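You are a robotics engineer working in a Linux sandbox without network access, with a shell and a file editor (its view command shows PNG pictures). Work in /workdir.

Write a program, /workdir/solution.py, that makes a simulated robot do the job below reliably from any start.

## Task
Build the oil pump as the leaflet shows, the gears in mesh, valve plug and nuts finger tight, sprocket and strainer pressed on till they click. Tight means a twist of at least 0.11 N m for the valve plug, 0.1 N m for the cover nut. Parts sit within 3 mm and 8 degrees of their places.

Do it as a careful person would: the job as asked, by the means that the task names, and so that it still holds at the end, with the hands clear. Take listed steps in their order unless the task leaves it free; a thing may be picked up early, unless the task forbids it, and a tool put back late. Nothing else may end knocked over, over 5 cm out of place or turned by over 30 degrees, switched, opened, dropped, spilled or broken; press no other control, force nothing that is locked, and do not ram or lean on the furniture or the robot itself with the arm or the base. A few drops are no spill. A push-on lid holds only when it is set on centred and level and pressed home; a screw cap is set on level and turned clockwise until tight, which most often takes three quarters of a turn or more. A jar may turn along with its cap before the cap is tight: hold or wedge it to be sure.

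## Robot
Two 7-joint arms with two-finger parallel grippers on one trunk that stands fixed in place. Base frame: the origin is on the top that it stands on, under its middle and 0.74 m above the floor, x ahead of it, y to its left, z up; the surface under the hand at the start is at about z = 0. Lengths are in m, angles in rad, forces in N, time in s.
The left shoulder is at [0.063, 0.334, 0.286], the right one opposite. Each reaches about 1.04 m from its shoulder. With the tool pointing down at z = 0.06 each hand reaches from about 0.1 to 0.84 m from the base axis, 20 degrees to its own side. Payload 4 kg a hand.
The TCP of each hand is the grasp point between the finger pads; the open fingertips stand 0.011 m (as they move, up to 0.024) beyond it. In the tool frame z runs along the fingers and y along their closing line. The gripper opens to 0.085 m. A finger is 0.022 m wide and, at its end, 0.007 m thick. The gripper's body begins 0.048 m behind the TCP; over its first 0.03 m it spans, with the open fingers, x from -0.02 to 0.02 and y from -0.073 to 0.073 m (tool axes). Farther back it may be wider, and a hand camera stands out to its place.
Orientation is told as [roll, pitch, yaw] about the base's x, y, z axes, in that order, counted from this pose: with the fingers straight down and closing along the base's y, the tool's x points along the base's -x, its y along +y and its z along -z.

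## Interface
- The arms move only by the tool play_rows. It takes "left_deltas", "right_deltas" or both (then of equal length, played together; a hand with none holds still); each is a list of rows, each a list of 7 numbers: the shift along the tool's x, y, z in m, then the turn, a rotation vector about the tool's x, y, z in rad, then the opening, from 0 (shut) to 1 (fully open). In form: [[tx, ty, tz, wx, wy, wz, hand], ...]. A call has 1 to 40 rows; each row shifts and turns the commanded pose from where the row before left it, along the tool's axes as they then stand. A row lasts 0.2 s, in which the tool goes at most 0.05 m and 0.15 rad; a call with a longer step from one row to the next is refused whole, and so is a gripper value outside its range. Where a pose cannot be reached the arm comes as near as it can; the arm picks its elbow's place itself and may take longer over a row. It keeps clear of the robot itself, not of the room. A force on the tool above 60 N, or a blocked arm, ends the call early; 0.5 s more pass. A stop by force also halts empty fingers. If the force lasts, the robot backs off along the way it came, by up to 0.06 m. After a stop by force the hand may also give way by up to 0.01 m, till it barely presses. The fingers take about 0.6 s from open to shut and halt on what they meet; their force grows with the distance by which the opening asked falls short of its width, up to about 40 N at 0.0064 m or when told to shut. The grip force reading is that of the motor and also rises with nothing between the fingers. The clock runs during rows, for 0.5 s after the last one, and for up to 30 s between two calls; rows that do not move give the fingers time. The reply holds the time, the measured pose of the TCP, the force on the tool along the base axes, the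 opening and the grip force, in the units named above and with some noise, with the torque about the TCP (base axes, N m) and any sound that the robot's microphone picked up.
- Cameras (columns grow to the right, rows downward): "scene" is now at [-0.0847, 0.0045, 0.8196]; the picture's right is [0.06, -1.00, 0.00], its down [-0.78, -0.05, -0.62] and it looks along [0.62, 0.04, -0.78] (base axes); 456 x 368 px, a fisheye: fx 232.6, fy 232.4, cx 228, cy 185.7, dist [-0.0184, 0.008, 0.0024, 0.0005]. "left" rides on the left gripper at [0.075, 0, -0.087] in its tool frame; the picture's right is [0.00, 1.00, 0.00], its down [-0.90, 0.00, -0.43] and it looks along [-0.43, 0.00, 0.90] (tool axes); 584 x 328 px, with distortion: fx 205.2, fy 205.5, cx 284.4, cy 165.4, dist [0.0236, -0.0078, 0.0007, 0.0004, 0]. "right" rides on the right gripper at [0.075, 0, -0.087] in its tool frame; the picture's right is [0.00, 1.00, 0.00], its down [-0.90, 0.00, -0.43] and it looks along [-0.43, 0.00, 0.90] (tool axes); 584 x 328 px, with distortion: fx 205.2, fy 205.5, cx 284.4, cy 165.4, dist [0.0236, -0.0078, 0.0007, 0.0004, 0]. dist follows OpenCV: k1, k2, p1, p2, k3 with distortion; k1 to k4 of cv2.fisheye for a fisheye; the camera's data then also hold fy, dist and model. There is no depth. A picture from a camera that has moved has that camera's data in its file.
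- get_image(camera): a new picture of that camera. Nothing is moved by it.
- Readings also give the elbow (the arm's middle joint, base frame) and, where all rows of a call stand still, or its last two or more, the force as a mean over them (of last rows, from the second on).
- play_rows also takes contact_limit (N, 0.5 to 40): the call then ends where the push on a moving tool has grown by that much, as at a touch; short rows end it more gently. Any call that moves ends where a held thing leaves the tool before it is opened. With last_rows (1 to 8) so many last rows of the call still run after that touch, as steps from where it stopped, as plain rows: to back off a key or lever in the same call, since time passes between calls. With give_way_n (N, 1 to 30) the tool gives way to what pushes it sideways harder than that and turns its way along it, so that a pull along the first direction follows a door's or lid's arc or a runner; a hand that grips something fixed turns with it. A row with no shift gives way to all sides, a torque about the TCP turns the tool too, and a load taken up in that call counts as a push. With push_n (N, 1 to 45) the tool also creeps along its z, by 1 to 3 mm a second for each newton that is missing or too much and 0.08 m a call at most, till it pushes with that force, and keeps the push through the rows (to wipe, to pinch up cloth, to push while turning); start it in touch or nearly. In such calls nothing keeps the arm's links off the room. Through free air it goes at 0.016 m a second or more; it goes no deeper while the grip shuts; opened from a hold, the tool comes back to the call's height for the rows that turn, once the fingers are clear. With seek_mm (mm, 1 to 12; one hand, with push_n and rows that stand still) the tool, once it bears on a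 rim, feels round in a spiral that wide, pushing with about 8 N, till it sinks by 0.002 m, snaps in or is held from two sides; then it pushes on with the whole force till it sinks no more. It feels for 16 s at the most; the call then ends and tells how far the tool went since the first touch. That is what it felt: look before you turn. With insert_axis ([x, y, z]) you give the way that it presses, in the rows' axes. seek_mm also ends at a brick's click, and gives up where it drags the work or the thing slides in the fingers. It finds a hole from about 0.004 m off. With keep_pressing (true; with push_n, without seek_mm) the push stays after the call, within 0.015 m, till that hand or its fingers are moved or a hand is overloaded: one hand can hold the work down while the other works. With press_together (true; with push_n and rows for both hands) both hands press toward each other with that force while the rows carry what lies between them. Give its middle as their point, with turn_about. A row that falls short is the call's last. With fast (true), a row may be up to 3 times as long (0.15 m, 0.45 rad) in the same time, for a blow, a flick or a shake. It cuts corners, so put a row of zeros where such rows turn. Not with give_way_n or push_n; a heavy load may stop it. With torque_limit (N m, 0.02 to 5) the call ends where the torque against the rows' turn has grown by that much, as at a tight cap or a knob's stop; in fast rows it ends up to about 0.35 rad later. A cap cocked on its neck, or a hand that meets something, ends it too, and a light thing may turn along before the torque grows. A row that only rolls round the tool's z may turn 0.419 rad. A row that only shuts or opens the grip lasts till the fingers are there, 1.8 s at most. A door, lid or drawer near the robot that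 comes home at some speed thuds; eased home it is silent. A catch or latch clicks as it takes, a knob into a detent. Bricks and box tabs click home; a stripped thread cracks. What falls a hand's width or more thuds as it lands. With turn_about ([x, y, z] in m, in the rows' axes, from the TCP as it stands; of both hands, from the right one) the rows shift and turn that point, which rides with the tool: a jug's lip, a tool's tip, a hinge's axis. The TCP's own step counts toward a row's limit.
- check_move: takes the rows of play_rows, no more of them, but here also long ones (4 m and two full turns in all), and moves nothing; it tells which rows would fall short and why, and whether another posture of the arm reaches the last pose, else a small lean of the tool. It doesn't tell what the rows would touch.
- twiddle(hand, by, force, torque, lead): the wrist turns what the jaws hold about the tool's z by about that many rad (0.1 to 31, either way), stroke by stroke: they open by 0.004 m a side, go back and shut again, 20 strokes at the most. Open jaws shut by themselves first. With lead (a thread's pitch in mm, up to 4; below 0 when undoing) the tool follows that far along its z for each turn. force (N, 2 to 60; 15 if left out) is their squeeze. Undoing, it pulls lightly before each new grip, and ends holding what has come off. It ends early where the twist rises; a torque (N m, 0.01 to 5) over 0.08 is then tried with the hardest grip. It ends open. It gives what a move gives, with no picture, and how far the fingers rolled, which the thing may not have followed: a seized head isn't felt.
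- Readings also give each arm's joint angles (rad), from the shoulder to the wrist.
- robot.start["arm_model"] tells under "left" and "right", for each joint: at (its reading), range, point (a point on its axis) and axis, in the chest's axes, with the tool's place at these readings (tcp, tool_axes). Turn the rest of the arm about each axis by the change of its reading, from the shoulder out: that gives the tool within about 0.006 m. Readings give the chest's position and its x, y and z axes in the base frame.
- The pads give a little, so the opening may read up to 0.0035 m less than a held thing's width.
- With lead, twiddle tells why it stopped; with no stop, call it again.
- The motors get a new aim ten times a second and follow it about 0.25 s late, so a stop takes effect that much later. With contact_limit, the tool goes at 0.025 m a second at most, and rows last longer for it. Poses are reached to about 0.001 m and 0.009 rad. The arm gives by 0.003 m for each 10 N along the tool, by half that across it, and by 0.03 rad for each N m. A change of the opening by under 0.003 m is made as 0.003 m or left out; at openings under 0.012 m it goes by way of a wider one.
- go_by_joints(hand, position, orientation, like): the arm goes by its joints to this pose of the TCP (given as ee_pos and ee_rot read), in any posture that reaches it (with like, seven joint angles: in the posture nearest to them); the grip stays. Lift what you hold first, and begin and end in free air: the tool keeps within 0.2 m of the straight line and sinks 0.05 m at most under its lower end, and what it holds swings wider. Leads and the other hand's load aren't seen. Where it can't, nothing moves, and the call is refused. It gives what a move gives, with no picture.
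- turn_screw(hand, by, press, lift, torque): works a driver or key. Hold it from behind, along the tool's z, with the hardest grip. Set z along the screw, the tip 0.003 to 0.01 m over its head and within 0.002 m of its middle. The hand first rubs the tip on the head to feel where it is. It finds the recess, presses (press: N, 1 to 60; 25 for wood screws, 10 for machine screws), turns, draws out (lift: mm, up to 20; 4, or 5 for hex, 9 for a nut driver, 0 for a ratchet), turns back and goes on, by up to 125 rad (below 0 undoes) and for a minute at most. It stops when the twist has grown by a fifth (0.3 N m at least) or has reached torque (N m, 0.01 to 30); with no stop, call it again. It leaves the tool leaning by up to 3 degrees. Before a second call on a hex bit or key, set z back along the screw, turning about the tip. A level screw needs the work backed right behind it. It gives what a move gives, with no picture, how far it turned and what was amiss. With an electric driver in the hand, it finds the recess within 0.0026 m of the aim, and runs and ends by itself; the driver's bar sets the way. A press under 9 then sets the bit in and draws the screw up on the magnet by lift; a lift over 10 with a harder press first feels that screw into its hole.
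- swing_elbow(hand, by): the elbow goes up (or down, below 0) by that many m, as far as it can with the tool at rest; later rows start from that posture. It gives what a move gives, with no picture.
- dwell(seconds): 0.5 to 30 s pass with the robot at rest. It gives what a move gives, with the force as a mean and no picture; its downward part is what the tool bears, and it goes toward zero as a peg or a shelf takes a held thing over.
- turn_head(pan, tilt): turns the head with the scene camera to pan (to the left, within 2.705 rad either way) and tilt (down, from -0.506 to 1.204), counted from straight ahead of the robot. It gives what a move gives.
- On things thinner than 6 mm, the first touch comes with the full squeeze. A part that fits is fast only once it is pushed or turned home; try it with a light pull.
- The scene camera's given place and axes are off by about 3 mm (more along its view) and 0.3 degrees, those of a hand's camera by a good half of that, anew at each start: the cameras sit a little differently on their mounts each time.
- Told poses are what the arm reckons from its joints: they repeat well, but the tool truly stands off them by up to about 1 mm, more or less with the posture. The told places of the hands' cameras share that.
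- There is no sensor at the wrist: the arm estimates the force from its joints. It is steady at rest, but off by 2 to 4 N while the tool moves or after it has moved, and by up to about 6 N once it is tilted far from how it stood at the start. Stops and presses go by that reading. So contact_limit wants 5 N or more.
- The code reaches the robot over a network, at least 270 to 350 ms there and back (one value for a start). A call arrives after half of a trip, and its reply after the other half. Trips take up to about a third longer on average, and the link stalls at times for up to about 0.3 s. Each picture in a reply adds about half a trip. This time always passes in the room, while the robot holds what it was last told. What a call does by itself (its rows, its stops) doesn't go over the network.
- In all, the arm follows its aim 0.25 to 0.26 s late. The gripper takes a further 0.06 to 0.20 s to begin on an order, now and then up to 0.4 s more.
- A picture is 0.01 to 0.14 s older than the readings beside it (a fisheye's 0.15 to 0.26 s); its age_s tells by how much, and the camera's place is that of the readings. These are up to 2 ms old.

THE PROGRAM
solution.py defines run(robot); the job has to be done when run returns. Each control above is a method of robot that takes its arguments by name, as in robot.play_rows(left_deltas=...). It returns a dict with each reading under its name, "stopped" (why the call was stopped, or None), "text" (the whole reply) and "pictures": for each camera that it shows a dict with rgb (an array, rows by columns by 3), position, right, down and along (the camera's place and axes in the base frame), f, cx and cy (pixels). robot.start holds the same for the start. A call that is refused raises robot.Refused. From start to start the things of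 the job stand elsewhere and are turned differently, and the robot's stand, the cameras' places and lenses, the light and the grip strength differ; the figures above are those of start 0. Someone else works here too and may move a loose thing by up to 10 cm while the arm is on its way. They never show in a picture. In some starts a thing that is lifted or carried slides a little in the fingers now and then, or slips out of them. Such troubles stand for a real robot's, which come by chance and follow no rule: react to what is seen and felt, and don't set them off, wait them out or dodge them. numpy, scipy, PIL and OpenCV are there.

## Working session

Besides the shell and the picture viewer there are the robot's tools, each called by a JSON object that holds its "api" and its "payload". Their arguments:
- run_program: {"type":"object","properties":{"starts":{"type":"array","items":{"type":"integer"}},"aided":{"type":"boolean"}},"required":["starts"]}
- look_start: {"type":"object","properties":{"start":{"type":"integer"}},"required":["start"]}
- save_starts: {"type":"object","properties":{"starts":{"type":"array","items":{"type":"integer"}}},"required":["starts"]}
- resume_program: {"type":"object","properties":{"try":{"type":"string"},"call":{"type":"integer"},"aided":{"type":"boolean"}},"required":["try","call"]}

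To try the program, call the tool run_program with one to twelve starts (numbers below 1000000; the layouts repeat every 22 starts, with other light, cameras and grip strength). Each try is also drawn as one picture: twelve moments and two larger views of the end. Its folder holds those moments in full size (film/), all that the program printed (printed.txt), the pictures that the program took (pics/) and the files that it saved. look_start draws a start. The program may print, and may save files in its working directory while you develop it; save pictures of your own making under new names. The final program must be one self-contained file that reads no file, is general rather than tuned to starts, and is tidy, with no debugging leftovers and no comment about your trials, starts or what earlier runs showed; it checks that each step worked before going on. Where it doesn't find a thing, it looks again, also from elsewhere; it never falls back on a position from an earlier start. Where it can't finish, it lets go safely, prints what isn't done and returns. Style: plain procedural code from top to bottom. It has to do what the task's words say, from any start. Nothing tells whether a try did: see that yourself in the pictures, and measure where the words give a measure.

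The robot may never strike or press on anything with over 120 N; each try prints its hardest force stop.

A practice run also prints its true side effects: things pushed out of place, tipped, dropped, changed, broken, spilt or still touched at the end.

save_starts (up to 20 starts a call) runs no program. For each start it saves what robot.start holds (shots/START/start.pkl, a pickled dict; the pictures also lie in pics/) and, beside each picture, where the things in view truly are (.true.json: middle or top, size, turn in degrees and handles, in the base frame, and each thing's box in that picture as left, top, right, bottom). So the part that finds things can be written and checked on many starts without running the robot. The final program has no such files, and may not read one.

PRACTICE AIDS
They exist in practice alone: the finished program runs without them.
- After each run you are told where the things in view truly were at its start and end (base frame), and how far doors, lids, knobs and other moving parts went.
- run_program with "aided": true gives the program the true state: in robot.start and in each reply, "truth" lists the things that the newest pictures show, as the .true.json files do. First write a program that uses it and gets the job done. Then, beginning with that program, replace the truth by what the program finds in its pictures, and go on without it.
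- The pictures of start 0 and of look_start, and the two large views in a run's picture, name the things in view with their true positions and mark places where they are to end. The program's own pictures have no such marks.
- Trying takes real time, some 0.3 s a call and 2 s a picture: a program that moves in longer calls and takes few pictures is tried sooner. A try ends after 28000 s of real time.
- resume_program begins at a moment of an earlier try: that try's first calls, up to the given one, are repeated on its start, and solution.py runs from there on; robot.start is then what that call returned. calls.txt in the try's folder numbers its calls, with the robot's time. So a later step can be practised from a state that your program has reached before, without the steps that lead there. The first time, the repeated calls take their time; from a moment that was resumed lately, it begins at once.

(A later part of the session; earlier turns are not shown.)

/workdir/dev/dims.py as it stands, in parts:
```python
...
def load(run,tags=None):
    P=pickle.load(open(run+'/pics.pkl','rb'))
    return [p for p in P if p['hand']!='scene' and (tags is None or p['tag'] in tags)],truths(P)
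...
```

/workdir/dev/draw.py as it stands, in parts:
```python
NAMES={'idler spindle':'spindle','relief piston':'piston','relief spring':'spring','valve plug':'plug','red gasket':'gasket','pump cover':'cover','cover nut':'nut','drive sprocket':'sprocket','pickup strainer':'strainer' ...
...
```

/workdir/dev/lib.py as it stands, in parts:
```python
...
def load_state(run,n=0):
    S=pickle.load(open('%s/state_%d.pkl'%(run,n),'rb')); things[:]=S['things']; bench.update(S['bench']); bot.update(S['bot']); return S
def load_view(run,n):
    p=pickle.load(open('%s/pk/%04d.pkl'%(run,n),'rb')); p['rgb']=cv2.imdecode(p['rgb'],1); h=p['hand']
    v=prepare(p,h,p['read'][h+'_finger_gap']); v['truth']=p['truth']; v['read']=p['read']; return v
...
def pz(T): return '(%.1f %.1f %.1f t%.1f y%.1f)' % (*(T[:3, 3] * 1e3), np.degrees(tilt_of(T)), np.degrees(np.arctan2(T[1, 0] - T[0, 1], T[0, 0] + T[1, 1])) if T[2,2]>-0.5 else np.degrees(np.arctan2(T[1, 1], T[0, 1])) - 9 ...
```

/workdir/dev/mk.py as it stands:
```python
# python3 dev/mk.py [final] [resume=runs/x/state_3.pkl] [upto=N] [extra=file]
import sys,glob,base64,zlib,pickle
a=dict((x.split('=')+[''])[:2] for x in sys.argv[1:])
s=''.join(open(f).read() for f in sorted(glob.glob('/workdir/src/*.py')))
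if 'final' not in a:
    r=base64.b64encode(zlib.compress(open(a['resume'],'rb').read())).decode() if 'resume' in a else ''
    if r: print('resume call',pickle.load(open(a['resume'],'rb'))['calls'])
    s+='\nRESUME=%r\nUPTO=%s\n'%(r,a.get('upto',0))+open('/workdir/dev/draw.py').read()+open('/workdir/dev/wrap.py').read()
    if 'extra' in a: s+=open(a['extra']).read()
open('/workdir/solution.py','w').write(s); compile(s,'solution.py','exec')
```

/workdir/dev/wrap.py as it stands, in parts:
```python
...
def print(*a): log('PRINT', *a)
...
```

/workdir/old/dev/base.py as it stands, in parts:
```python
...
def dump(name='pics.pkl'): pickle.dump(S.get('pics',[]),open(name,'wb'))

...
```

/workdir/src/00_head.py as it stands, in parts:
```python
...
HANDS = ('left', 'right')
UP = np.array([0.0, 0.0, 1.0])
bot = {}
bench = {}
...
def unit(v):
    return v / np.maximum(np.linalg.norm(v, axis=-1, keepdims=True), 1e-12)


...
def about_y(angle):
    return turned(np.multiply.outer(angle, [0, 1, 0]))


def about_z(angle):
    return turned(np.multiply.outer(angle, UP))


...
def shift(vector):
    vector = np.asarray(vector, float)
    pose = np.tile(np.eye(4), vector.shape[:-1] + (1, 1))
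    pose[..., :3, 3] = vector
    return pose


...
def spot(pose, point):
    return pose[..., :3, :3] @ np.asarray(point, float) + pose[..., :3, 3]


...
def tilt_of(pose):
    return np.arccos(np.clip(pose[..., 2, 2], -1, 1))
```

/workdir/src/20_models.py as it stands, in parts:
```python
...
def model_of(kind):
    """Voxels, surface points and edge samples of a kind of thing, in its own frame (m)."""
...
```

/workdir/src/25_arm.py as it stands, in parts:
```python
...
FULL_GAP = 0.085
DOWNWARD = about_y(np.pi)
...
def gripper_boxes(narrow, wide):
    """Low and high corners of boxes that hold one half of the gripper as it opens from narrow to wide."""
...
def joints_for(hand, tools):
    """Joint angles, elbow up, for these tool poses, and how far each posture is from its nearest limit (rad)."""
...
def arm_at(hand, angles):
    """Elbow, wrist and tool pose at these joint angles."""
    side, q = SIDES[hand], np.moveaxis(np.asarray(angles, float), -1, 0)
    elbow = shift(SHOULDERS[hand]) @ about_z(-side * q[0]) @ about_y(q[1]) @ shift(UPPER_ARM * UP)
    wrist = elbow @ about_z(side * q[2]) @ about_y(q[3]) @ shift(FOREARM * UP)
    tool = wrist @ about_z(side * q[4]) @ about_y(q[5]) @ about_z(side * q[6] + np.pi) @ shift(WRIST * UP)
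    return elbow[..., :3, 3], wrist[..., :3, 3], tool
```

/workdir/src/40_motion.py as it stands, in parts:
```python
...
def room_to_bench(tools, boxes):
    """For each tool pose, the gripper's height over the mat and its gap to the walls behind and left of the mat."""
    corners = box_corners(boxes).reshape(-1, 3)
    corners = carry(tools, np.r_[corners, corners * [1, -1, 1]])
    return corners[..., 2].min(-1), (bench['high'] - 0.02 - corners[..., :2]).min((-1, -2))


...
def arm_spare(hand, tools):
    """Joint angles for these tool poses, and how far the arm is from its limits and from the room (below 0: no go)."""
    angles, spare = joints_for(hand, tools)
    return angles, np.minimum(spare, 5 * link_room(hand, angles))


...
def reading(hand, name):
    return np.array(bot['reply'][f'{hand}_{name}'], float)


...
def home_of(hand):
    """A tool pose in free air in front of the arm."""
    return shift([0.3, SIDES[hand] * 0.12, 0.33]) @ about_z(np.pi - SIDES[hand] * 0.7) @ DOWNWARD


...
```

```bash
cd /workdir && awk '$1>=207' runs/019_start1/log.txt | grep -E "plan_shift|near piston|in_hand|REFUSED|PRINT|let_go left|grasp =" | cut -c1-210 | head -50; awk '$1>=207' runs/019_start1/log.txt | grep -B8 -m1 REFUSED | cut -c1-330
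```

```text
 207  424.7        near piston(443.3 -118.5 7.1 t90.3 y-54.3) s0.29  true-est [-0.8 -1.9 -0. ] tilt 90/90
 207  424.7     < plan_shift piston(443.3 -118.5 7.1 t90.3 y-54.3) s0.29 = plan[left c3.77 w13.8 gap20.8 (15.7 15.7 10.6 t94.1 y-135.0)] [0.1s]
 217  441.7     < grasp = None [0.2s]
 219  443.1          in_hand (9.0 0.0 22.7 t94.0 y135.0) -> (8.8 0.5 22.6 t94.0 y135.0)  true-est [-0.4  1.1 -0.5] tilt 90/96
 222  453.1      > let_go left piston(443.4 -118.6 9.4 t95.6 y-68.0) s0.29
 233  468.0        near piston(442.8 -123.3 6.8 t89.8 y23.6) s0.31  true-est [-1.8 -2.1  0.2] tilt 90/90
 233  468.0     < plan_shift piston(442.8 -123.3 6.8 t89.8 y23.6) s0.31 = plan[left c4.46 w13.8 gap20.8 (9.7 -16.7 26.9 t137.0 y-240.0)] [0.1s]
 244  498.8     < grasp = None [0.3s]
 246  500.4          in_hand (5.2 -0.0 32.6 t137.0 y-231.7) -> (4.8 0.0 32.4 t137.0 y-231.7)  true-est [ 0.  -0.8  1.6] tilt 90/96
 248  503.6      REFUSED go_by_joints it found no way there; nothing moved
 248  503.6  PRINT Trying again: go_by_joints was refused: it found no way there; nothing moved.
 250  505.0       in_hand (4.8 0.0 32.4 t137.0 y-231.7) -> (4.4 0.1 32.0 t137.0 y-231.7)  true-est [ 0.1 -0.2  1.8] tilt 90/96
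 251  505.0   REFUSED go_by_joints it found no way there; nothing moved
 251  505.0  PRINT Trying again: go_by_joints was refused: it found no way there; nothing moved.
 253  507.1       in_hand (4.4 0.1 32.0 t137.0 y-231.7) -> (3.9 0.2 31.7 t137.0 y-231.7)  true-est [ 0.5 -0.5  1.9] tilt 90/96
 254  507.1   REFUSED go_by_joints it found no way there; nothing moved
 254  507.1  PRINT Trying again: go_by_joints was refused: it found no way there; nothing moved.
 256  509.2       in_hand (3.9 0.2 31.7 t137.0 y-231.7) -> (3.7 0.2 31.6 t137.0 y-231.7)  true-est [ 0.8 -0.6  2. ] tilt 90/96
 257  509.2   REFUSED go_by_joints it found no way there; nothing moved
 257  509.2  PRINT Trying again: go_by_joints was refused: it found no way there; nothing moved.
 259  511.3       in_hand (3.7 0.2 31.6 t137.0 y-231.7) -> (3.5 0.2 31.4 t137.0 y-231.7)  true-est [ 1.1 -0.7  2.1] tilt 90/96
 260  511.3   REFUSED go_by_joints it found no way there; nothing moved
 260  511.3  PRINT Trying again: go_by_joints was refused: it found no way there; nothing moved.
 262  513.4       in_hand (3.5 0.2 31.4 t137.0 y-231.7) -> (3.4 0.2 31.4 t137.0 y-231.7)  true-est [ 1.1 -0.8  2.1] tilt 90/96
 263  513.4   REFUSED go_by_joints it found no way there; nothing moved
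 263  513.4  PRINT Trying again: go_by_joints was refused: it found no way there; nothing moved.
 265  515.5       in_hand (3.4 0.2 31.4 t137.0 y-231.7) -> (3.3 0.3 31.3 t137.0 y-231.7)  true-est [ 1.3 -0.8  2.1] tilt 90/96
 266  515.5   REFUSED go_by_joints it found no way there; nothing moved
 266  515.5  PRINT Trying again: go_by_joints was refused: it found no way there; nothing moved.
 268  517.8       in_hand (3.3 0.3 31.3 t137.0 y-231.7) -> (3.3 0.3 31.3 t137.0 y-231.7)  true-est [ 1.3 -0.8  2.2] tilt 90/96
 269  517.8   REFUSED go_by_joints it found no way there; nothing moved
 269  517.8  PRINT Trying again: go_by_joints was refused: it found no way there; nothing moved.
 269  517.8  PRINT Stopped: it went wrong too often. Not done: piston, spring, plug, gasket, cover, nut, nut, nut, nut, sprocket, strainer.
 271  519.8       in_hand (3.3 0.3 31.3 t137.0 y-231.7) -> (3.2 0.3 31.3 t137.0 y-231.7)  true-est [ 1.3 -0.9  2.2] tilt 90/96
 272  519.8   REFUSED go_by_joints it found no way there; nothing moved
 272  519.8  PRINT Trying again: go_by_joints was refused: it found no way there; nothing moved.
 274  521.9       in_hand (3.2 0.3 31.3 t137.0 y-231.7) -> (3.2 0.3 31.2 t137.0 y-231.7)  true-est [ 1.3 -0.8  2.2] tilt 90/96
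 275  521.9   REFUSED go_by_joints it found no way there; nothing moved
 275  521.9  PRINT Trying again: go_by_joints was refused: it found no way there; nothing moved.
 277  523.9       in_hand (3.2 0.3 31.2 t137.0 y-231.7) -> (3.2 0.3 31.2 t137.0 y-231.7)  true-est [ 1.4 -0.9  2.2] tilt 90/96
 278  523.9   REFUSED go_by_joints it found no way there; nothing moved
 278  523.9  PRINT Trying again: go_by_joints was refused: it found no way there; nothing moved.
 278  523.9  PRINT The arms couldn't be put away: it went wrong too often.
 244  498.8        . play_r l 4r [ 31.8   2.3 -24.2]  (419.7 -105.2 63.1 t127.3 y-216.8) gap 14.1 F [ 3.   3.7 -3.8]  
 244  498.8     < grasp = None [0.3s]
 244  498.8     > set_down left
 245  500.4        . play_r l 3r [ 48.8   3.5 -37.3]  (420.0 -105.8 124.4 t127.3 y-216.8) gap 14.1 F [ 2.5  3.7 -3. ]  
 246  500.4        . picture left
 246  500.4      < check_grip left piston(442.6 -123.3 7.0 t95.7 y27.0) s0.31 {} = 0.2663 [0.0s]
 246  500.4          in_hand (5.2 -0.0 32.6 t137.0 y-231.7) -> (4.8 0.0 32.4 t137.0 y-231.7)  true-est [ 0.  -0.8  1.6] tilt 90/96
 247  503.6        . play_r l 8r [ 142.9   10.3 -109.3]  (420.2 -105.4 305.2 t127.2 y-216.9) gap 14.1 F [ 3.6  2.7 -3.2]  
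 248  503.6      REFUSED go_by_joints it found no way there; nothing moved
```

```bash
cd /workdir && cat > dev/t6.py <<'E'
exec(open('/workdir/dev/lib.py').read())
for run,n in (('runs/019_start1',250),('runs/019_start5',None)):
    load_state(run,99)
    for h in HANDS:
        for g in bot['failures'][h][:3]: print(run,h,pz(g),joints_for(h,g)[0])
    if n:
        v=load_view(run,n); q0=np.array(v['read']['left_joint angles']); print(q0, joints_for('left',v['tool']))
        g=bot['failures']['left'][1]; q1=joints_for('left',g)[0]
        print(np.round(arm_at('left',np.linspace(q0,q1,9))[2][:,:3,3],3))
E
python3 dev/t6.py; grep -B6 -A6 REFUSED runs/019_start5/log.txt | cut -c1-200
```

```text
runs/019_start1 left (171.8 -215.8 26.8 t157.2 y85.4) [ 1.1518  0.9082  0.      1.4961 -0.5602  0.8168  0.8705]
runs/019_start1 left (411.5 -120.0 305.7 t137.0 y-0.0) [1.2684 0.4574 0.     1.5447 0.8434 1.0584 1.4706]
runs/019_start1 left (423.1 -107.9 127.4 t133.0 y-240.0) [ 0.7689  0.601   0.      2.1837  0.4455 -0.4851 -0.2073]
[ 0.511  0.271 -0.62   2.054  1.702  0.435 -1.925] (array([ 1.0237,  0.2124,  0.    ,  2.0727, -1.4326, -0.2674,  1.145 ]), np.float64(0.4273299216015616))
[[ 0.426 -0.111  0.303]
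 [ 0.443 -0.113  0.309]
 [ 0.456 -0.114  0.312]
 [ 0.463 -0.114  0.313]
 [ 0.464 -0.113  0.312]
 [ 0.46  -0.113  0.311]
 [ 0.449 -0.114  0.309]
 [ 0.433 -0.116  0.307]
 [ 0.411 -0.12   0.306]]
runs/019_start5 left (287.8 -59.7 164.6 t134.3 y85.0) [ 0.5998  0.4266  0.      2.3059  1.499  -0.6758 -0.5873]
runs/019_start5 right (286.6 -177.3 139.3 t180.0 y-170.0) [ 0.593   0.1971  0.      2.2922 -0.      0.6523 -0.4179]
 763 2216.0    < grasp = None [0.3s]
 763 2216.0   < fetch = left [1.5s]
 763 2216.0   > insert left <24> 0.0125 0.0070 0.0000
 763 2216.0    > aim left <24> 0.0125 0.0000
 764 2217.8       . play_r l 3r [-25.1  15.5 -54.9]  (165.2 -76.9 139.0 t151.7 y-192.8) gap 47.2 F [ 0.   0.2 -0.8]  
 765 2220.7       . go_by_ l   (300.2 119.9 330.4 t179.7 y-220.0) gap 47.2 F [ 0.6  0.9 -1.3]  
 766 2220.7     REFUSED go_by_joints it found no way there; nothing moved
 766 2220.7  PRINT Trying again: go_by_joints was refused: it found no way there; nothing moved.
 766 2220.7  > set_down left
 767 2222.1     . play_r l 1r [0. 0. 0.]  (300.3 119.7 330.3 t179.7 y-220.0) gap 47.2 F [ 0.6  1.  -1.3]  
 768 2222.1     . picture left
 768 2222.1   < check_grip left strainer(109.3 -71.6 7.1 t71.0 y-2.7) s0.65 {} = 0.8213 [0.0s]
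 768 2222.1       in_hand (-38.0 -0.0 51.1 t134.3 y-194.3) -> (-38.2 0.4 51.0 t134.3 y-194.3)  true-est [ 0.3  0.1 -0.7] tilt 46/46
```

```bash
cd /workdir && grep -h "go_by_" runs/01[89]*/log.txt | grep -oE "t1[0-4][0-9]\.[0-9]" | sort | uniq -c; awk '$1>=233 && $1<=244' runs/019_start1/log.txt | cut -c1-170; grep -h -B1 -E "go_by_.*t1[0-4][0-9]\." runs/019*/log.txt | cut -c1-150 | head -30; grep -n "go_by_joints" runs/019_start1/calls.txt | sed -n '/^24[0-9]/p;/^25[0-2]/p' | cut -c1-400
```

```text
      1 t119.5
      1 t119.9
      1 t120.1
      1 t122.9
      1 t127.0
      2 t127.5
     17 t127.6
     19 t127.7
     13 t127.8
     20 t127.9
     11 t128.0
      4 t128.1
      1 t131.3
      1 t131.5
      1 t132.9
      1 t144.6
      2 t145.4
      1 t145.6
      1 t148.4
 233  468.0        . picture left
 233  468.0     < look [ 0.4303 -0.1204  0.0069] None 0.0950 = <3> [0.4s]
 233  468.0    < inspect = <3> [0.8s]
 233  468.0        near piston(442.8 -123.3 6.8 t89.8 y23.6) s0.31  true-est [-1.8 -2.1  0.2] tilt 90/90
 233  468.0        missing []
 233  468.0    < load_on piston(442.8 -123.3 6.8 t89.8 y23.6) s0.31 = None [0.0s]
 233  468.0    < plan_direct piston(442.8 -123.3 6.8 t89.8 y23.6) s0.31 <24> = None [0.0s]
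 233  468.0    > move_aside piston(442.8 -123.3 6.8 t89.8 y23.6) s0.31 <3>
 233  468.0     < load_on piston(442.8 -123.3 6.8 t89.8 y23.6) s0.31 = None [0.0s]
 233  468.0     < plan_shift piston(442.8 -123.3 6.8 t89.8 y23.6) s0.31 = plan[left c4.46 w13.8 gap20.8 (9.7 -16.7 26.9 t137.0 y-240.0)] [0.1s]
 233  468.0     > grasp piston(442.8 -123.3 6.8 t89.8 y23.6) s0.31 plan[left c4.46 w13.8 gap20.8 (9.7 -16.7 26.9 t137.0 y-240.0)] <3>
 234  471.0        . play_r l 2r [0. 0. 0.]  (420.3 -45.1 102.2 t179.7 y-179.9) gap 20.9 F [ 1.2  2.1 -2. ]  
 235  473.7        . play_r l 9r [   1.     0.4 -202.6]  (420.2 -44.9 305.5 t179.6 y-179.9) gap 20.9 F [ 1.1  0.3 -2.7]  
 236  478.4        . go_by_ l   (395.3 -87.6 304.7 t132.9 y-216.4) gap 20.9 F [ 5.   6.2 -3. ]  
 237  489.1        . play_r l 10r [-181.4   -0.8  168.8] {'contact_limit': 10} (394.0 -87.1 56.8 t133.4 y-216.9) gap 20.9 F [ 3.1  4.5 -0.3]  
 238  489.1        . picture left
 239  491.2        . play_r l 2r [-5.9 -2.6 16.1]  (401.8 -90.4 42.2 t127.2 y-216.8) gap 20.9 F [ 2.4  4.1 -3.1]  
 240  492.3        . play_r l 1r [-0.6 -0.3  0.2]  (401.6 -89.3 41.2 t127.2 y-216.9) gap 20.9 F [ 1.9  2.8 -4.1]  
 241  493.3        . play_r l 1r [0.7 0.5 0.3]  (402.2 -90.0 42.0 t127.0 y-216.9) gap 20.9 F [ 2.3  3.1 -3.7]  
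 242  495.4        . play_r l 2r [-0.6  0.2 30. ] {'contact_limit': 7} (419.9 -105.4 22.5 t127.3 y-216.9) gap 20.9 F [ 1.9  4.9 -3.1]  
 243  497.1        . play_r l 2r [0. 0. 0.]  (419.8 -105.3 22.6 t127.2 y-217.0) gap 14.1 F [ 2.   4.9 -2.9]  
 244  498.8        . play_r l 4r [ 31.8   2.3 -24.2]  (419.7 -105.2 63.1 t127.3 y-216.8) gap 14.1 F [ 3.   3.7 -3.8]  
 244  498.8     < grasp = None [0.3s]
 244  498.8     > set_down left
   0    0.0  > survey
   1    7.7     . go_by_ r   (503.0 -330.2 770.7 t127.7 y-179.9) gap 85.1 F [ 1.5  0.6 -2.3]  
   2   16.6     . go_by_ l   (475.4 177.6 771.4 t127.6 y-200.1) gap 85.1 F [ 2.9  4.1 -2.6]  
--
  17   41.1      . picture left
  18   46.7      . go_by_ l   (475.6 178.3 771.3 t127.5 y-200.1) gap 85.1 F [ 2.   3.5 -0.7]  
--
  36   83.8     . picture right
  37   89.4     . go_by_ r   (502.6 -330.4 771.5 t127.7 y-179.8) gap 85.1 F [ 0.3  0.5 -0.3]  
--
  43  106.5    > inspect [0.3331 0.274  0.0217] right
  44  142.6        . go_by_ l   (475.8 177.6 770.9 t127.6 y-199.7) gap 85.1 F [ 2.7  3.1 -0.9]  
--
  74  189.2    > inspect [0.147  0.4071 0.0118] left
  75  195.2        . go_by_ r   (502.5 -330.4 770.7 t128.0 y-179.9) gap 85.1 F [-0.2 -0.3 -0.8]  
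--
  86  216.0       . play_r l 1r [-10.8   0.1 -19.9]  (184.4 331.8 126.2 t151.7 y-180.0) gap 50.5 F [ 1.4 -1.6 -1.3]  
  87  218.1       . go_by_ l   (177.2 414.9 125.7 t145.4 y-164.6) gap 50.5 F [ 0.1 -3.2 -0.2]  
--
  96  231.8       . play_r l 3r [-35.    0.1 -51.5]  (153.6 408.1 141.5 t145.8 y-163.9) gap 36.1 F [ 0.1 -0.8 -3.9]  
  97  234.8       . go_by_ l   (244.0 173.5 140.8 t145.6 y-169.9) gap 36.1 F [-0.8 -1.3 -2.3]  
--
 235  473.7        . play_r l 9r [   1.     0.4 -202.6]  (420.2 -44.9 305.5 t179.6 y-179.9) gap 20.9 F [ 1.1  0.3 -2.7]  
 236  478.4        . go_by_ l   (395.3 -87.6 304.7 t132.9 y-216.4) gap 20.9 F [ 5.   6.2 -3. ]  
--
   0    0.0  > survey
   1    7.8     . go_by_ r   (502.6 -330.5 771.3 t127.7 y-179.8) gap 85.2 F [-0.1 -0.3  2. ]  
   2   15.8     . go_by_ l   (475.8 178.6 770.7 t127.9 y-200.1) gap 85.2 F [-0.9  4.2 -3.9]  
--
  17   36.3      . picture left
```

```bash
cd /workdir && cat > dev/x1.py <<'E'

def run(robot):
    bot.update(robot=robot, reply=robot.start, held=dict.fromkeys(HANDS), failures={h: [] for h in HANDS}, opening={h: 1.0 for h in HANDS}, parked=dict.fromkeys(HANDS, False))
    bench.update(low=np.array([-0.05,-0.76]),high=np.array([0.75,0.44]))
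    out=open('x.txt','w',buffering=1)
    def go(h,goal,like=True):
        q=joints_for(h,goal)[0]; q0=reading(h,'joint angles')
        try:
            k=dict(like=q.tolist()) if like else {}
            bot['reply']=robot.go_by_joints(hand=h,position=goal[:3,3].tolist(),orientation=Rotation.from_matrix((goal @ DOWNWARD)[:3, :3]).as_euler('xyz').tolist(),**k)
            r='ok %s'%np.round(reading(h,'joint angles')-q,2)
        except robot.Refused as e: r='REF '+str(e)[:40]
        p=arm_at(h,np.linspace(q0,q,30))[2][:,:3,3]; u=unit(p[-1]-p[0]); d=p-p[0]
        out.write('%s %s dev %.2f sink %.2f %s\n'%(pz(goal),np.round(q,2),np.linalg.norm(d-np.outer(d@u,u),axis=1).max(),min(p[0,2],p[-1,2])-p[:,2].min(),r))
        return r.startswith('ok')
    go('right',arm_at('right',[0,0.03,0,0.6,0,1.6,0])[2])
    go('left',home_of('left'))
    for q in ([1.2684,0.4574,0,1.5447,0.8434,1.0584,1.4706],[0.5998,0.4266,0,2.3059,1.499,-0.6758,-0.5873]):
        g=shift(0.05*UP)@arm_at('left',q)[2]
        if not go('left',g): go('left',g,False)
        go('left',home_of('left'))
    rng=np.random.default_rng(0); n=0
    while n<36:
        g=shift([rng.uniform(0.2,0.42),rng.uniform(-0.2,0.2),rng.uniform(0.2,0.24)])@about_z(rng.uniform(0,6.28))@about_y(rng.choice([-1,1])*rng.uniform(0.6,1.0))@DOWNWARD
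        if arm_spare('left',g)[1]>0.1 and room_to_bench(g,gripper_boxes(0,FULL_GAP))[1]>0.1:
            n+=1; go('left',g)
E
python3 dev/mk.py extra=dev/x1.py
```

```text
(no output)
```

{"api": "run_program", "payload": {"starts": [1], "aided": true}}

```text
start 1: the program ran to its end; ended at 348 s after 42 calls; force stops 0; side effects: none; picture: runs/020_start1/film.png
truly, at the start (base frame, m): idler spindle middle [0.332, 0.274, 0.023], turned 4.0 degrees; drive gear middle [0.405, 0.302, 0.037], turned 11.0 degrees; relief spring middle [0.267, -0.058, 0.012], turned -153.0 degrees; red gasket middle [0.309, 0.414, 0.017], turned -74.0 degrees; pump cover middle [0.34, 0.186, 0.016], turned 97.0 degrees; valve plug middle [0.438, 0.0, 0.011], turned -95.0 degrees; cover nut middle [0.41, 0.117, 0.005], turned 162.0 degrees; cover nut middle [0.271, -0.12, 0.005], turned -16.0 degrees; drive sprocket middle [0.106, 0.033, 0.01], turned 35.0 degrees; pickup strainer middle [0.445, 0.504, 0.016], turned -128.0 degrees; cover rest middle [0.329, -0.027, 0.008], turned -90.0 degrees; leaflet middle [0.573, 0.153, 0.133], turned -93.0 degrees; valve block middle [0.195, -0.083, 0.012], turned -90.0 degrees; gasket rest middle [0.309, 0.414, 0.008], turned -74.0 degrees; gear block middle [0.207, 0.453, 0.008], turned -90.0 degrees
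truly, at the end (base frame, m): idler spindle middle [0.332, 0.274, 0.023], turned 4.0 degrees; drive gear middle [0.405, 0.302, 0.037], turned 11.0 degrees; red gasket middle [0.309, 0.414, 0.017], turned -74.0 degrees; pump cover middle [0.34, 0.186, 0.016], turned 97.0 degrees; valve plug middle [0.438, 0.0, 0.011], turned -95.0 degrees; cover nut middle [0.41, 0.117, 0.005], turned 162.0 degrees; drive sprocket middle [0.106, 0.033, 0.01], turned 35.0 degrees; pickup strainer middle [0.445, 0.504, 0.016], turned -128.0 degrees; valve block middle [0.195, -0.083, 0.012], turned -90.0 degrees; cover rest middle [0.329, -0.027, 0.008], turned -90.0 degrees; leaflet middle [0.573, 0.153, 0.133], turned -93.0 degrees
```

```bash
cd /workdir && cat runs/020_start1/x.txt | sed 's/  */ /g' | cut -c1-170
```

```text
(502.5 -330.0 771.1 t127.8 y-180.0) [ 0. 0.03 0. 0.6 -0. 1.6 0. ] dev 0.10 sink 0.00 ok [ 0.13 -0. 0.16 0.01 -0.03 -0. 0.01]
(300.0 120.0 330.0 t180.0 y-220.1) [ 0.72 0.03 0. 1.76 -0. 1.36 -0.02] dev 0.05 sink 0.00 ok [-0.12 0. -0.12 -0. 0. 0. -0. ]
(411.5 -120.1 355.7 t137.0 y-0.0) [1.27 0.42 0. 1.44 0.79 1.16 1.59] dev 0.05 sink 0.00 ok [-0.03 0. -0.04 0. 0.02 0.01 -0.01]
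(300.0 120.0 330.0 t180.0 y-220.1) [ 0.72 0.03 0. 1.76 -0. 1.36 -0.02] dev 0.04 sink 0.00 ok [ 0.12 0. 0.13 -0. -0. 0. 0.01]
(287.8 -59.7 214.6 t134.3 y85.0) [ 0.6 0.29 0. 2.25 -1.4 0.69 2.24] dev 0.06 sink 0.00 ok [-0.02 -0. -0.02 -0. 0.01 -0. -0. ]
(300.0 120.0 330.0 t180.0 y-220.1) [ 0.72 0.03 0. 1.76 -0. 1.36 -0.02] dev 0.06 sink 0.00 ok [ 0.03 -0. 0.04 0. -0. -0. 0.01]
(233.1 -19.9 231.9 t136.4 y83.0) [ 0.61 0.12 0. 2.36 -1.27 0.7 2.13] dev 0.04 sink 0.00 ok [-0.04 0. -0.04 0. -0. -0.01 0. ]
(372.9 -34.1 229.4 t124.3 y-104.1) [ 0.3 0.5 0. 1.99 -1.22 1.07 -0.75] dev 0.01 sink 0.00 ok [ 0. -0. 0. 0. 0. 0. 0.]
(225.3 91.6 237.1 t125.8 y-11.7) [ 0.61 0.66 0. 1.59 -0.34 1.78 2.82] dev 0.05 sink 0.00 ok [-0.02 0. -0.03 -0. 0.01 -0. -0.02]
(380.9 -8.0 209.3 t139.5 y-71.5) [ 0.52 0.25 0. 2.23 -1.39 0.45 -1.18] dev 0.10 sink 0.00 ok [-0.01 -0. -0.01 0. 0. -0.01 -0. ]
(318.6 -22.9 237.2 t128.8 y14.6) [ 0.54 0.78 0. 1.29 -0.6 1.75 2.46] dev 0.08 sink 0.00 ok [-0.04 0. -0.07 -0. 0.03 -0.02 -0.03]
(294.7 186.4 222.5 t125.3 y-266.9) [1.01 0.63 0. 1.74 0.41 1.66 0.35] dev 0.06 sink 0.03 ok [-0.01 0. -0. -0. -0. 0.01 0. ]
(249.7 -150.2 211.5 t132.9 y-149.1) [ 0.76 0.71 0. 1.49 -0.81 1.33 -0.94] dev 0.08 sink 0.04 ok [-0. -0. -0.01 -0. 0.01 -0. -0.01]
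(411.0 -52.2 222.1 t126.2 y-146.3) [ 1.3 0.75 0. 1.46 0.89 1.42 -2.26] dev 0.13 sink 0.08 ok [ 0.01 -0. 0.02 -0. -0.01 -0.01 0.01]
(232.0 -37.4 236.4 t136.1 y15.5) [ 0.69 0.58 0. 1.59 -0.6 1.49 2.4 ] dev 0.11 sink 0.06 ok [-0.04 -0. -0.06 0. 0.03 -0.02 -0.03]
(346.9 183.4 237.0 t140.0 y-90.8) [ 0.88 0.48 0. 1.72 0.43 1.52 -2.59] dev 0.05 sink 0.03 ok [ 0.01 0. 0.02 -0. -0. -0. 0.01]
(400.3 24.6 223.1 t133.6 y69.9) [ 0.22 0.5 0. 1.84 -0.91 1.14 2.24] dev 0.10 sink 0.04 ok [ 0.01 0. 0.02 -0. -0.01 0.01 0.01]
(415.2 35.9 212.8 t141.2 y67.5) [1.04 0.71 0. 1.36 0.53 1.53 0.78] dev 0.10 sink 0.05 ok [-0.01 0. -0.02 -0. 0.01 0.01 -0. ]
(327.1 40.9 238.5 t134.2 y26.0) [ 0.39 0.62 0. 1.54 -0.57 1.58 2.47] dev 0.06 sink 0.03 ok [-0.02 -0. -0.04 0. 0.02 -0.01 -0.01]
(363.7 -129.1 215.5 t143.6 y22.6) [ 0.69 0.84 0. 1.05 -0.55 1.58 2.15] dev 0.01 sink 0.00 ok [-0.04 0. -0.08 -0. 0.05 -0.01 -0.03]
(309.2 -134.6 226.9 t129.3 y-245.6) [ 1.02 0.29 0. 2.29 0.29 -0.33 -0.2 ] dev 0.06 sink 0.07 ok [-0.03 -0. -0.03 -0. -0.01 0.01 0.02]
(377.8 -4.5 239.5 t123.6 y65.8) [ 0.23 0.56 0. 1.84 -1.03 1.26 2.37] dev 0.12 sink 0.11 ok [-0.05 0. -0.06 0. 0.02 -0.02 -0.01]
(279.7 -33.0 221.7 t145.6 y40.5) [ 0.62 0.44 0. 1.77 -0.64 1.18 2.15] dev 0.00 sink 0.00 ok [-0.05 0. -0.07 0. 0.02 -0.02 -0.02]
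(304.8 -28.6 216.9 t142.8 y-149.0) [ 0.57 0.56 0. 1.61 -0.59 1.33 -0.86] dev 0.00 sink 0.00 ok [-0. -0. 0. 0. 0. 0. 0.]
(419.3 -59.8 206.8 t135.6 y-219.1) [ 0.92 0.33 0. 2.2 -0.87 -0.22 0.68] dev 0.06 sink 0.03 ok [-0.01 -0. -0. 0. 0.04 0.01 -0.03]
(329.4 -149.1 229.0 t141.3 y-259.2) [ 0.89 0.34 0. 1.98 -0.97 0.37 1.33] dev 0.01 sink 0.00 ok [ 0.01 -0. 0.01 -0.01 0.02 0. -0.02]
(373.6 22.7 208.9 t145.3 y-159.3) [ 0.47 0.67 0. 1.4 -0.44 1.51 -0.71] dev 0.02 sink 0.00 ok [ 0. -0. 0.01 0. -0. -0. 0.01]
(356.9 86.7 225.8 t140.0 y-140.0) [ 0.25 0.53 0. 1.68 -0.56 1.42 -0.72] dev 0.00 sink 0.00 ok [-0.01 -0. -0. 0. -0. -0. 0.01]
(326.4 -42.3 239.7 t142.1 y-27.6) [1.24 0.17 0. 2.16 1.01 0.52 1.56] dev 0.06 sink 0.05 REF it found no way there; nothing moved
(256.4 -170.9 200.7 t123.3 y-151.3) [ 0.73 0.85 0. 1.37 -0.91 1.46 -0.85] dev 0.02 sink 0.00 ok [-0.01 0. -0.02 -0. 0.02 -0.01 -0.01]
(208.9 -122.4 237.8 t126.1 y58.5) [ 0.71 0.43 0. 2.05 -1.25 1. 2.34] dev 0.02 sink 0.00 ok [-0.05 0. -0.06 0. 0.01 -0.02 -0.01]
(366.7 76.5 236.5 t141.5 y-63.9) [ 0.83 0.75 0. 1.2 0.18 1.84 -2.86] dev 0.06 sink 0.03 ok [ 0.01 0. 0.02 -0. -0.01 0. 0.02]
(364.6 -165.3 217.0 t124.1 y-217.2) [ 1.28 0.48 0. 2.12 -1.05 -0.6 0.57] dev 0.11 sink 0.08 ok [-0. 0. 0. -0. 0. 0.01 0. ]
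(326.4 193.3 233.5 t125.3 y-80.0) [ 0.89 0.66 0. 1.63 0.41 1.73 -2.76] dev 0.17 sink 0.12 ok [ 0. -0. 0.01 0. -0. -0. 0.01]
(338.9 -57.5 221.1 t141.7 y81.5) [1.16 0.89 0. 0.96 0.35 1.86 0.56] dev 0.02 sink 0.00 ok [-0.01 -0. -0.02 0. 0.01 -0. -0.01]
(327.0 14.4 226.9 t143.1 y-86.4) [ 1.06 0.74 0. 1.23 0.27 1.76 -2.73] dev 0.00 sink 0.00 ok [ 0.03 0. 0.05 -0. -0.02 -0. 0.03]
(337.5 -34.4 224.6 t128.8 y-110.3) [ 0.37 0.46 0. 1.99 -1.11 1.06 -0.81] dev 0.08 sink 0.04 ok [-0.03 0. -0.04 0. 0.01 -0.01 -0. ]
(314.4 -14.9 211.5 t129.7 y82.5) [ 0.36 0.36 0. 2.26 -1.35 0.88 2.45] dev 0.00 sink 0.00 ok [-0.02 0. -0.02 -0. 0. -0. -0. ]
(353.1 -121.8 238.9 t126.3 y-118.5) [ 0.51 0.6 0. 1.7 -1.08 1.15 -0.95] dev 0.01 sink 0.00 ok [-0.01 0. -0.01 0. -0. -0. 0.01]
(307.0 -9.6 210.3 t129.3 y56.2) [ 0.35 0.52 0. 1.95 -0.95 1.18 2.42] dev 0.01 sink 0.00 ok [-0.04 -0. -0.05 -0. 0.02 -0.02 -0.02]
(385.7 71.1 214.8 t124.2 y-152.8) [ 1.32 0.53 0. 2.02 1.05 1.2 -2.52] dev 0.19 sink 0.08 ok [ 0.02 -0. 0.02 -0. -0.01 -0.01 0.01]
(261.0 -55.6 223.1 t137.5 y-170.1) [ 0.71 0.69 0. 1.42 -0.55 1.56 -0.73] dev 0.11 sink 0.06 ok [-0.02 0. -0.03 -0. 0.02 -0. -0.02]
```

```bash
cd /workdir && cat > dev/t7.py <<'E'
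exec(open('/workdir/dev/lib.py').read())
D=[]
for run in sorted(glob.glob('runs/01[89]_*')):
    try: track,grips=pickle.load(open(run+'/track.pkl','rb'))
    except Exception as e: continue
    if not grips: continue
    load_state(run,99); last=None
    for n,h,t in grips:
        v=load_view(run,n); pose=v['tool']@t['in_hand']; m=spot(pose,model_of(t['kind'])['middle'])
        c=[(np.linalg.norm(np.array(x['centre'])-m),x) for x in v['truth'] if NAMES.get(x['name'],x['name'])==t['kind']]
        if not c: continue
        x=min(c,key=lambda o:o[0])[1]; d=v['tool'][:3,:3].T@(np.array(x['centre'])-m)*1e3
        D.append((run,n,h,t,x))
        print(run[5:],n,t['kind'][:6],np.round(d,1),'t %s/%.0f'%(x.get('tilt',0),np.degrees(tilt_of(pose))),'tool %.0f'%np.degrees(tilt_of(v['tool'])),end=' | ' if len(D)%2 else '\n')
pickle.dump(D,open('dev/grips.pkl','wb'))
E
python3 dev/t7.py | sed 's/  */ /g'; cat dev/draw.py | head -40
```

```text
019_start1 63 spindl [ 0.3 -0.7 -1.5] t 0/0 tool 180 | 019_start1 99 idler [-1.4 -0.7 -0.3] t 0/0 tool 146
019_start1 132 drive [ 0.5 -0. -0.4] t 0/0 tool 168 | 019_start1 193 piston [-0. -0.5 -0.4] t 90/91 tool 171
019_start1 219 piston [-0.8 -0.2 0.6] t 90/96 tool 157 | 019_start1 246 piston [ 1.2 0.8 -0.8] t 90/96 tool 127
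019_start1 250 piston [ 1. 0.3 -1.2] t 90/96 tool 127 | 019_start1 253 piston [ 1.5 0.3 -0.9] t 90/96 tool 127
019_start1 256 piston [ 2. 0.1 -0.5] t 90/96 tool 127 | 019_start1 259 piston [ 2.2 0.1 -0.4] t 90/96 tool 127
019_start1 262 piston [ 2.4 0.2 -0.3] t 90/96 tool 127 | 019_start1 265 piston [ 2.5 0.1 -0.2] t 90/96 tool 127
019_start1 268 piston [ 2.6 0. -0.1] t 90/96 tool 127 | 019_start1 271 piston [ 2.7 0. -0.1] t 90/96 tool 127
019_start1 274 piston [ 2.6 0.1 -0.1] t 90/96 tool 127 | 019_start1 277 piston [ 2.7 -0. -0. ] t 90/96 tool 127
019_start3 64 spindl [-0. 0.5 -1.9] t 1/0 tool 169 | 019_start3 101 idler [ 0.1 0.9 -0.3] t 0/0 tool 169
019_start3 135 drive [-0.1 0.2 -0.6] t 0/0 tool 180 | 019_start3 170 piston [ 0.1 -0.3 -1.3] t 0/0 tool 157
019_start3 211 spring [ 1. -0.1 -0.9] t 1/0 tool 180 | 019_start3 246 plug [ 1.1 0.1 -0.4] t 1/0 tool 180
019_start3 282 gasket [ 0.8 -1. 0.1] t 0/0 tool 180 | 019_start3 318 cover [ 0.5 -1. -0.3] t 0/0 tool 180
019_start3 355 nut [ 0.3 0.7 -0.9] t 0/0 tool 179 | 019_start3 397 nut [1.3 0.1 0.1] t 0/0 tool 180
019_start3 437 nut [ 1.1 0.4 -0.1] t 0/0 tool 180 | 019_start3 477 nut [ 0.7 0.1 -0.4] t 0/0 tool 180
019_start3 506 nut [ 0.1 -0.3 0.1] t 1/0 tool 180 | 019_start3 549 sprock [ 0.3 0.6 -0.2] t 0/0 tool 179
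019_start3 587 strain [0.1 0.8 1.2] t 0/0 tool 157 | 019_start4 66 spindl [-0.8 -0.4 -0.1] t 0/0 tool 180
019_start4 98 idler [-1.6 -0.1 -0.6] t 0/0 tool 180 | 019_start4 128 drive [-0.5 -0. -0.9] t 0/0 tool 180
019_start4 166 piston [-0.9 0.2 -0.1] t 0/0 tool 180 | 019_start4 203 spring [ 0.2 0. -0.7] t 1/0 tool 158
019_start4 275 plug [-0.4 -0.1 -0. ] t 0/0 tool 180 | 019_start4 328 gasket [-0.8 -0.4 0.2] t 0/1 tool 179
019_start4 359 cover [-0.7 0.1 -0.4] t 0/0 tool 180 | 019_start4 394 nut [-1.1 -0.1 -0.7] t 0/0 tool 180
019_start4 435 nut [ 0.4 -0.5 -0.7] t 0/0 tool 180 | 019_start4 474 nut [ 0.1 -0.1 0.1] t 0/0 tool 180
019_start4 515 nut [-0.7 -0.3 -0.7] t 0/0 tool 180 | 019_start4 558 sprock [-0.2 0.1 -0.6] t 0/0 tool 169
019_start4 596 strain [ 2.5 -1.5 -0.6] t 10/0 tool 157 | 019_start4 604 strain [ 4.8 -1.3 -2.9] t 19/0 tool 157
019_start4 650 strain [ 0.1 -0.3 0.7] t 94/94 tool 158 | 019_start4 679 strain [-0.2 0.2 0.7] t 1/0 tool 169
019_start5 66 spindl [-0.8 -0.4 -0.2] t 1/0 tool 157 | 019_start5 162 idler [ 0.1 -0.5 0.5] t 90/91 tool 149
019_start5 193 idler [-0.8 0.5 3.8] t 0/0 tool 180 | 019_start5 225 drive [-0.4 1.3 -0.8] t 0/0 tool 180
019_start5 259 piston [-0.2 -0.5 -0.8] t 1/0 tool 180 | 019_start5 302 spring [ 0.8 0.6 -1. ] t 0/0 tool 180
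019_start5 337 plug [-0.6 -0.3 0.1] t 1/0 tool 151 | 019_start5 369 plug [0.3 0.3 3.1] t 0/0 tool 180
019_start5 377 plug [ 0.9 -0.1 2.7] t 1/0 tool 180 | 019_start5 385 plug [-0.3 -0.8 2. ] t 0/0 tool 180
019_start5 393 plug [-0.3 -0.4 1.2] t 0/1 tool 179 | 019_start5 423 plug [ 0.4 0.1 -0.3] t 0/0 tool 180
019_start5 459 gasket [ 0.4 -0.1 -0. ] t 0/0 tool 180 | 019_start5 495 cover [ 1.2 -0.1 0.4] t 5/0 tool 180
019_start5 536 nut [ 0.7 -0.5 -0. ] t 0/0 tool 180 | 019_start5 581 nut [ 1. -0.1 -0.3] t 0/0 tool 180
019_start5 621 nut [-0.1 -0.2 -1.7] t 0/0 tool 180 | 019_start5 659 nut [ 1. -0. -1.1] t 1/0 tool 165
019_start5 688 nut [ 0.4 0.5 -0. ] t 0/0 tool 180 | 019_start5 730 sprock [ 0.7 -0. -0.8] t 1/0 tool 180
019_start5 768 strain [0. 0.1 0.5] t 46/46 tool 180 | 019_start5 822 strain [-0.1 -0.3 0.8] t 1/0 tool 169
NAMES={'idler spindle':'spindle','relief piston':'piston','relief spring':'spring','valve plug':'plug','red gasket':'gasket','pump cover':'cover','cover nut':'nut','drive sprocket':'sprocket','pickup strainer':'strainer','cover rest':'rest','gasket rest':'rest'}
def truths(P):
    out={}
    for p in P:
        for t in p['truth'] or []: out[t['name'],tuple(t['centre'])]=dict(t,kind=NAMES.get(t['name'],t['name']))
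    return [t for t in out.values() if t['kind'] in SHAPES]
def overlay(view,ths,at=None,w=60,k=2,px=None,label=None):
    im=(255*(view["rgb"]/255.)**0.65).astype(np.uint8)
    if at is None: x0=y0=0
    else:
        c=project(view,np.array(at))[0].clip(-999,999); x0,y0=int(c[0])-w,int(c[1])-w
        im=cv2.warpAffine(im,np.float32([[1,0,-x0],[0,1,-y0]]),(2*w,2*w))
    if px: k=px/im.shape[1]
    im=cv2.resize(im,None,fx=k,fy=k,interpolation=cv2.INTER_CUBIC)
    for t in ths:
        m=model_of(t['kind']); e=visible_edges(m,spot(inverse(t['pose']),view['eye']),1000 if t['kind']=='pump' else 200)
        uv=(project(view,carry(t['pose'],e[:,:3]))[0]-[x0,y0]+0.5)*k-0.5
        for u,v in uv:
            if abs(u)<5000 and abs(v)<5000: cv2.circle(im,(int(u*16),int(v*16)),10,(0,255,255) if t['kind']=='pump' else (255,0,255),-1,cv2.LINE_AA,4)
    if label: cv2.putText(im,label,(4,14),0,0.45,(255,255,0),1,cv2.LINE_AA)
    return im
def sheet(ims,n,name='/workdir/dev/v.png'):
    H=max(i.shape[0] for i in ims);W=max(i.shape[1] for i in ims)
    out=np.zeros(((len(ims)+n-1)//n*H,n*W,3),np.uint8)
    for i,im in enumerate(ims): out[i//n*H:i//n*H+im.shape[0],i%n*W:i%n*W+im.shape[1]]=im
    cv2.imwrite(name,out[...,::-1])
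```

```bash
cd /workdir && grep -h -B7 "didn't close" runs/019_start4/log.txt runs/018_start7/log.txt | cut -c1-170; grep -h -E "> grasp (plug|gasket)" runs/019_start4/log.txt | cut -c1-170;  grep -h -E "near (plug|gasket)" runs/019_start4/log.txt | cut -c1-170; grep -h -A14 -E "> grasp gasket" runs/019_start[345]/log.txt | grep -E "2r \[0. 0. 0.\]" | cut -c1-120
```

```text
 234  450.1       . picture left
 235  451.7       . play_r l 1r [-0.3  0.2 14.8]  (175.1 -151.5 66.2 t179.7 y-227.3) gap 32.0 F [-1.9 -0.8 -0.1]  
 236  452.7       . play_r l 1r [-0.4 -0.5  0.7]  (175.9 -150.1 65.1 t179.8 y-226.8) gap 32.0 F [-2.3  0.5 -0.9]  
 237  453.7       . play_r l 1r [ 0.   1.  -0.4]  (175.3 -150.9 66.0 t179.9 y-227.5) gap 32.0 F [-4.  -0.5 -2.1]  
 238  455.7       . play_r l 2r [-0.1  0.1 30.5] {'contact_limit': 7} (174.4 -150.5 34.9 t179.8 y-227.1) gap 32.0 F [-2.7 -0.2  0.3]  
 239  457.3       . play_r l 2r [0. 0. 0.]  (174.1 -150.9 34.9 t179.8 y-227.2) gap 0.0 F [-3.   0.3 -0.1]  
 240  458.8       . play_r l 2r [0. 0. 0.]  (174.1 -150.9 34.9 t179.8 y-227.2) gap 32.8 F [-3.   0.4 -0.1]  
 240  458.8  PRINT Trying again: the fingers didn't close on the plug as planned.
--
 302  676.9       . picture left
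 303  678.6       . play_r l 1r [ 0.5 -0.3 14.8]  (367.1 33.8 58.3 t179.8 y85.1) gap 85.2 F [-3.   0.3  0.8]  
 304  679.6       . play_r l 1r [0.1 0.6 0.7]  (367.1 33.8 58.2 t179.8 y85.1) gap 85.2 F [-2.7  0.4  0.7]  
 305  680.7       . play_r l 1r [0.1 0.6 0.6]  (365.7 33.5 57.0 t179.8 y84.6) gap 85.2 F [-3.3  1.2  0.2]  
 306  682.7       . play_r l 2r [-0.3 -0.7 29.4] {'contact_limit': 7} (366.0 33.8 27.5 t179.8 y85.1) gap 85.2 F [-1.9 -0.8 -0.1]  
 307  684.8       . play_r l 2r [0. 0. 0.]  (365.7 34.3 29.7 t179.3 y85.1) gap 78.8 F [-2.4  0.1 -0.4] STOP  2 : the held thing left the tool stopped in row 2 (left hand)
 308  686.2       . play_r l 2r [0. 0. 0.]  (365.8 34.3 29.7 t179.4 y85.1) gap 85.2 F [-2.3  0.2 -1.6]  
 308  686.2  PRINT Trying again: the fingers didn't close on the gasket as planned.
--
 324  769.6       . picture left
 325  771.4       . play_r l 1r [ 0.2  0.1 15.8]  (339.7 122.0 55.7 t179.3 y75.3) gap 85.1 F [0.3 0.2 0.2]  
 326  772.5       . play_r l 1r [ 0.6 -0.7 -1.4]  (341.1 120.5 58.4 t179.9 y74.7) gap 85.1 F [ 0.3 -0.1 -0.2]  
 327  773.6       . play_r l 1r [-0.5  1.   1.3]  (339.8 121.2 56.8 t179.8 y75.3) gap 85.1 F [ 0.3 -0.2  0.2]  
 328  775.7       . play_r l 2r [-0.1 -0.4 29.7] {'contact_limit': 7} (339.5 121.6 27.1 t179.8 y75.3) gap 85.1 F [ 0.1 -0.3  0.1]  
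 329  777.1       . play_r l 2r [0. 0. 0.]  (340.1 121.5 29.5 t179.2 y75.2) gap 78.8 F [ 0.3 -0.4  6. ]  
 330  779.5       . play_r l 2r [0. 0. 0.]  (340.0 121.8 29.9 t179.0 y75.2) gap 85.1 F [-0.3 -0.5  0.4]  
 330  779.5  PRINT Trying again: the fingers didn't close on the gasket as planned.
 228  437.3    > grasp plug(175.3 -150.9 -0.7 t0.0 y12.7) s0.59 plan[left c0.88 w18.5 gap32.5 (0.0 -0.0 36.3 t180.0 y-240.0)] <3>
 260  490.1    > grasp plug(162.4 -70.3 -0.7 t0.0 y3.2) s0.73 plan[left c0.87 w18.5 gap32.5 (-0.0 -0.0 36.3 t180.0 y60.0)] <3>
 299  671.2    > grasp gasket(366.5 33.9 16.6 t0.2 y85.0) s0.77 plan[left c1.12 w80.0 gap85.0 (-0.0 0.0 11.0 t180.0 y0.0)] <3>
 317  702.9    > grasp gasket(363.4 34.4 16.6 t0.4 y85.0) s0.75 plan[right c1.28 w80.0 gap85.0 (0.0 -0.0 11.0 t180.0 y-180.0)] <3>
 228  437.3        near plug(175.3 -150.9 -0.7 t0.0 y12.7) s0.59  true-est [-0.3  0.9  0.8] tilt 0/0
 260  490.1        near plug(162.4 -70.3 -0.7 t0.0 y3.2) s0.73  true-est [-0.4  0.3  0.8] tilt 0/0
 299  671.2        near gasket(366.5 33.9 16.6 t0.2 y85.0) s0.77  true-est [-0.5  0.1 -0.6] tilt 0/0
 317  702.9        near gasket(363.4 34.4 16.6 t0.4 y85.0) s0.75  true-est [ 0.6 -0.4 -0.6] tilt 0/0
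 631 1882.3       near gasket(287.1 -161.7 51.9 t0.0 y90.1) s0.58  true-est [ 0.9 -0.3  0.1] tilt 0/0
 277  652.5       . play_r l 2r [0. 0. 0.]  (392.4 78.7 28.2 t179.8 y-263.5) gap 80.1 F [ 0.5 -0.1  0.1]  
 307  684.8       . play_r l 2r [0. 0. 0.]  (365.7 34.3 29.7 t179.3 y85.1) gap 78.8 F [-2.4  0.1 -0.4] STOP  2 : the hel
 308  686.2       . play_r l 2r [0. 0. 0.]  (365.8 34.3 29.7 t179.4 y85.1) gap 85.2 F [-2.3  0.2 -1.6]  
 323  714.2       . play_r r 2r [0. 0. 0.]  (363.2 34.3 28.3 t179.6 y-95.3) gap 80.0 F [-2.8  0.6  0.3]  
 454  996.8       . play_r l 2r [0. 0. 0.]  (428.2 74.1 26.9 t179.7 y59.8) gap 79.9 F [ 0.3 -1.1  0.4]  
```

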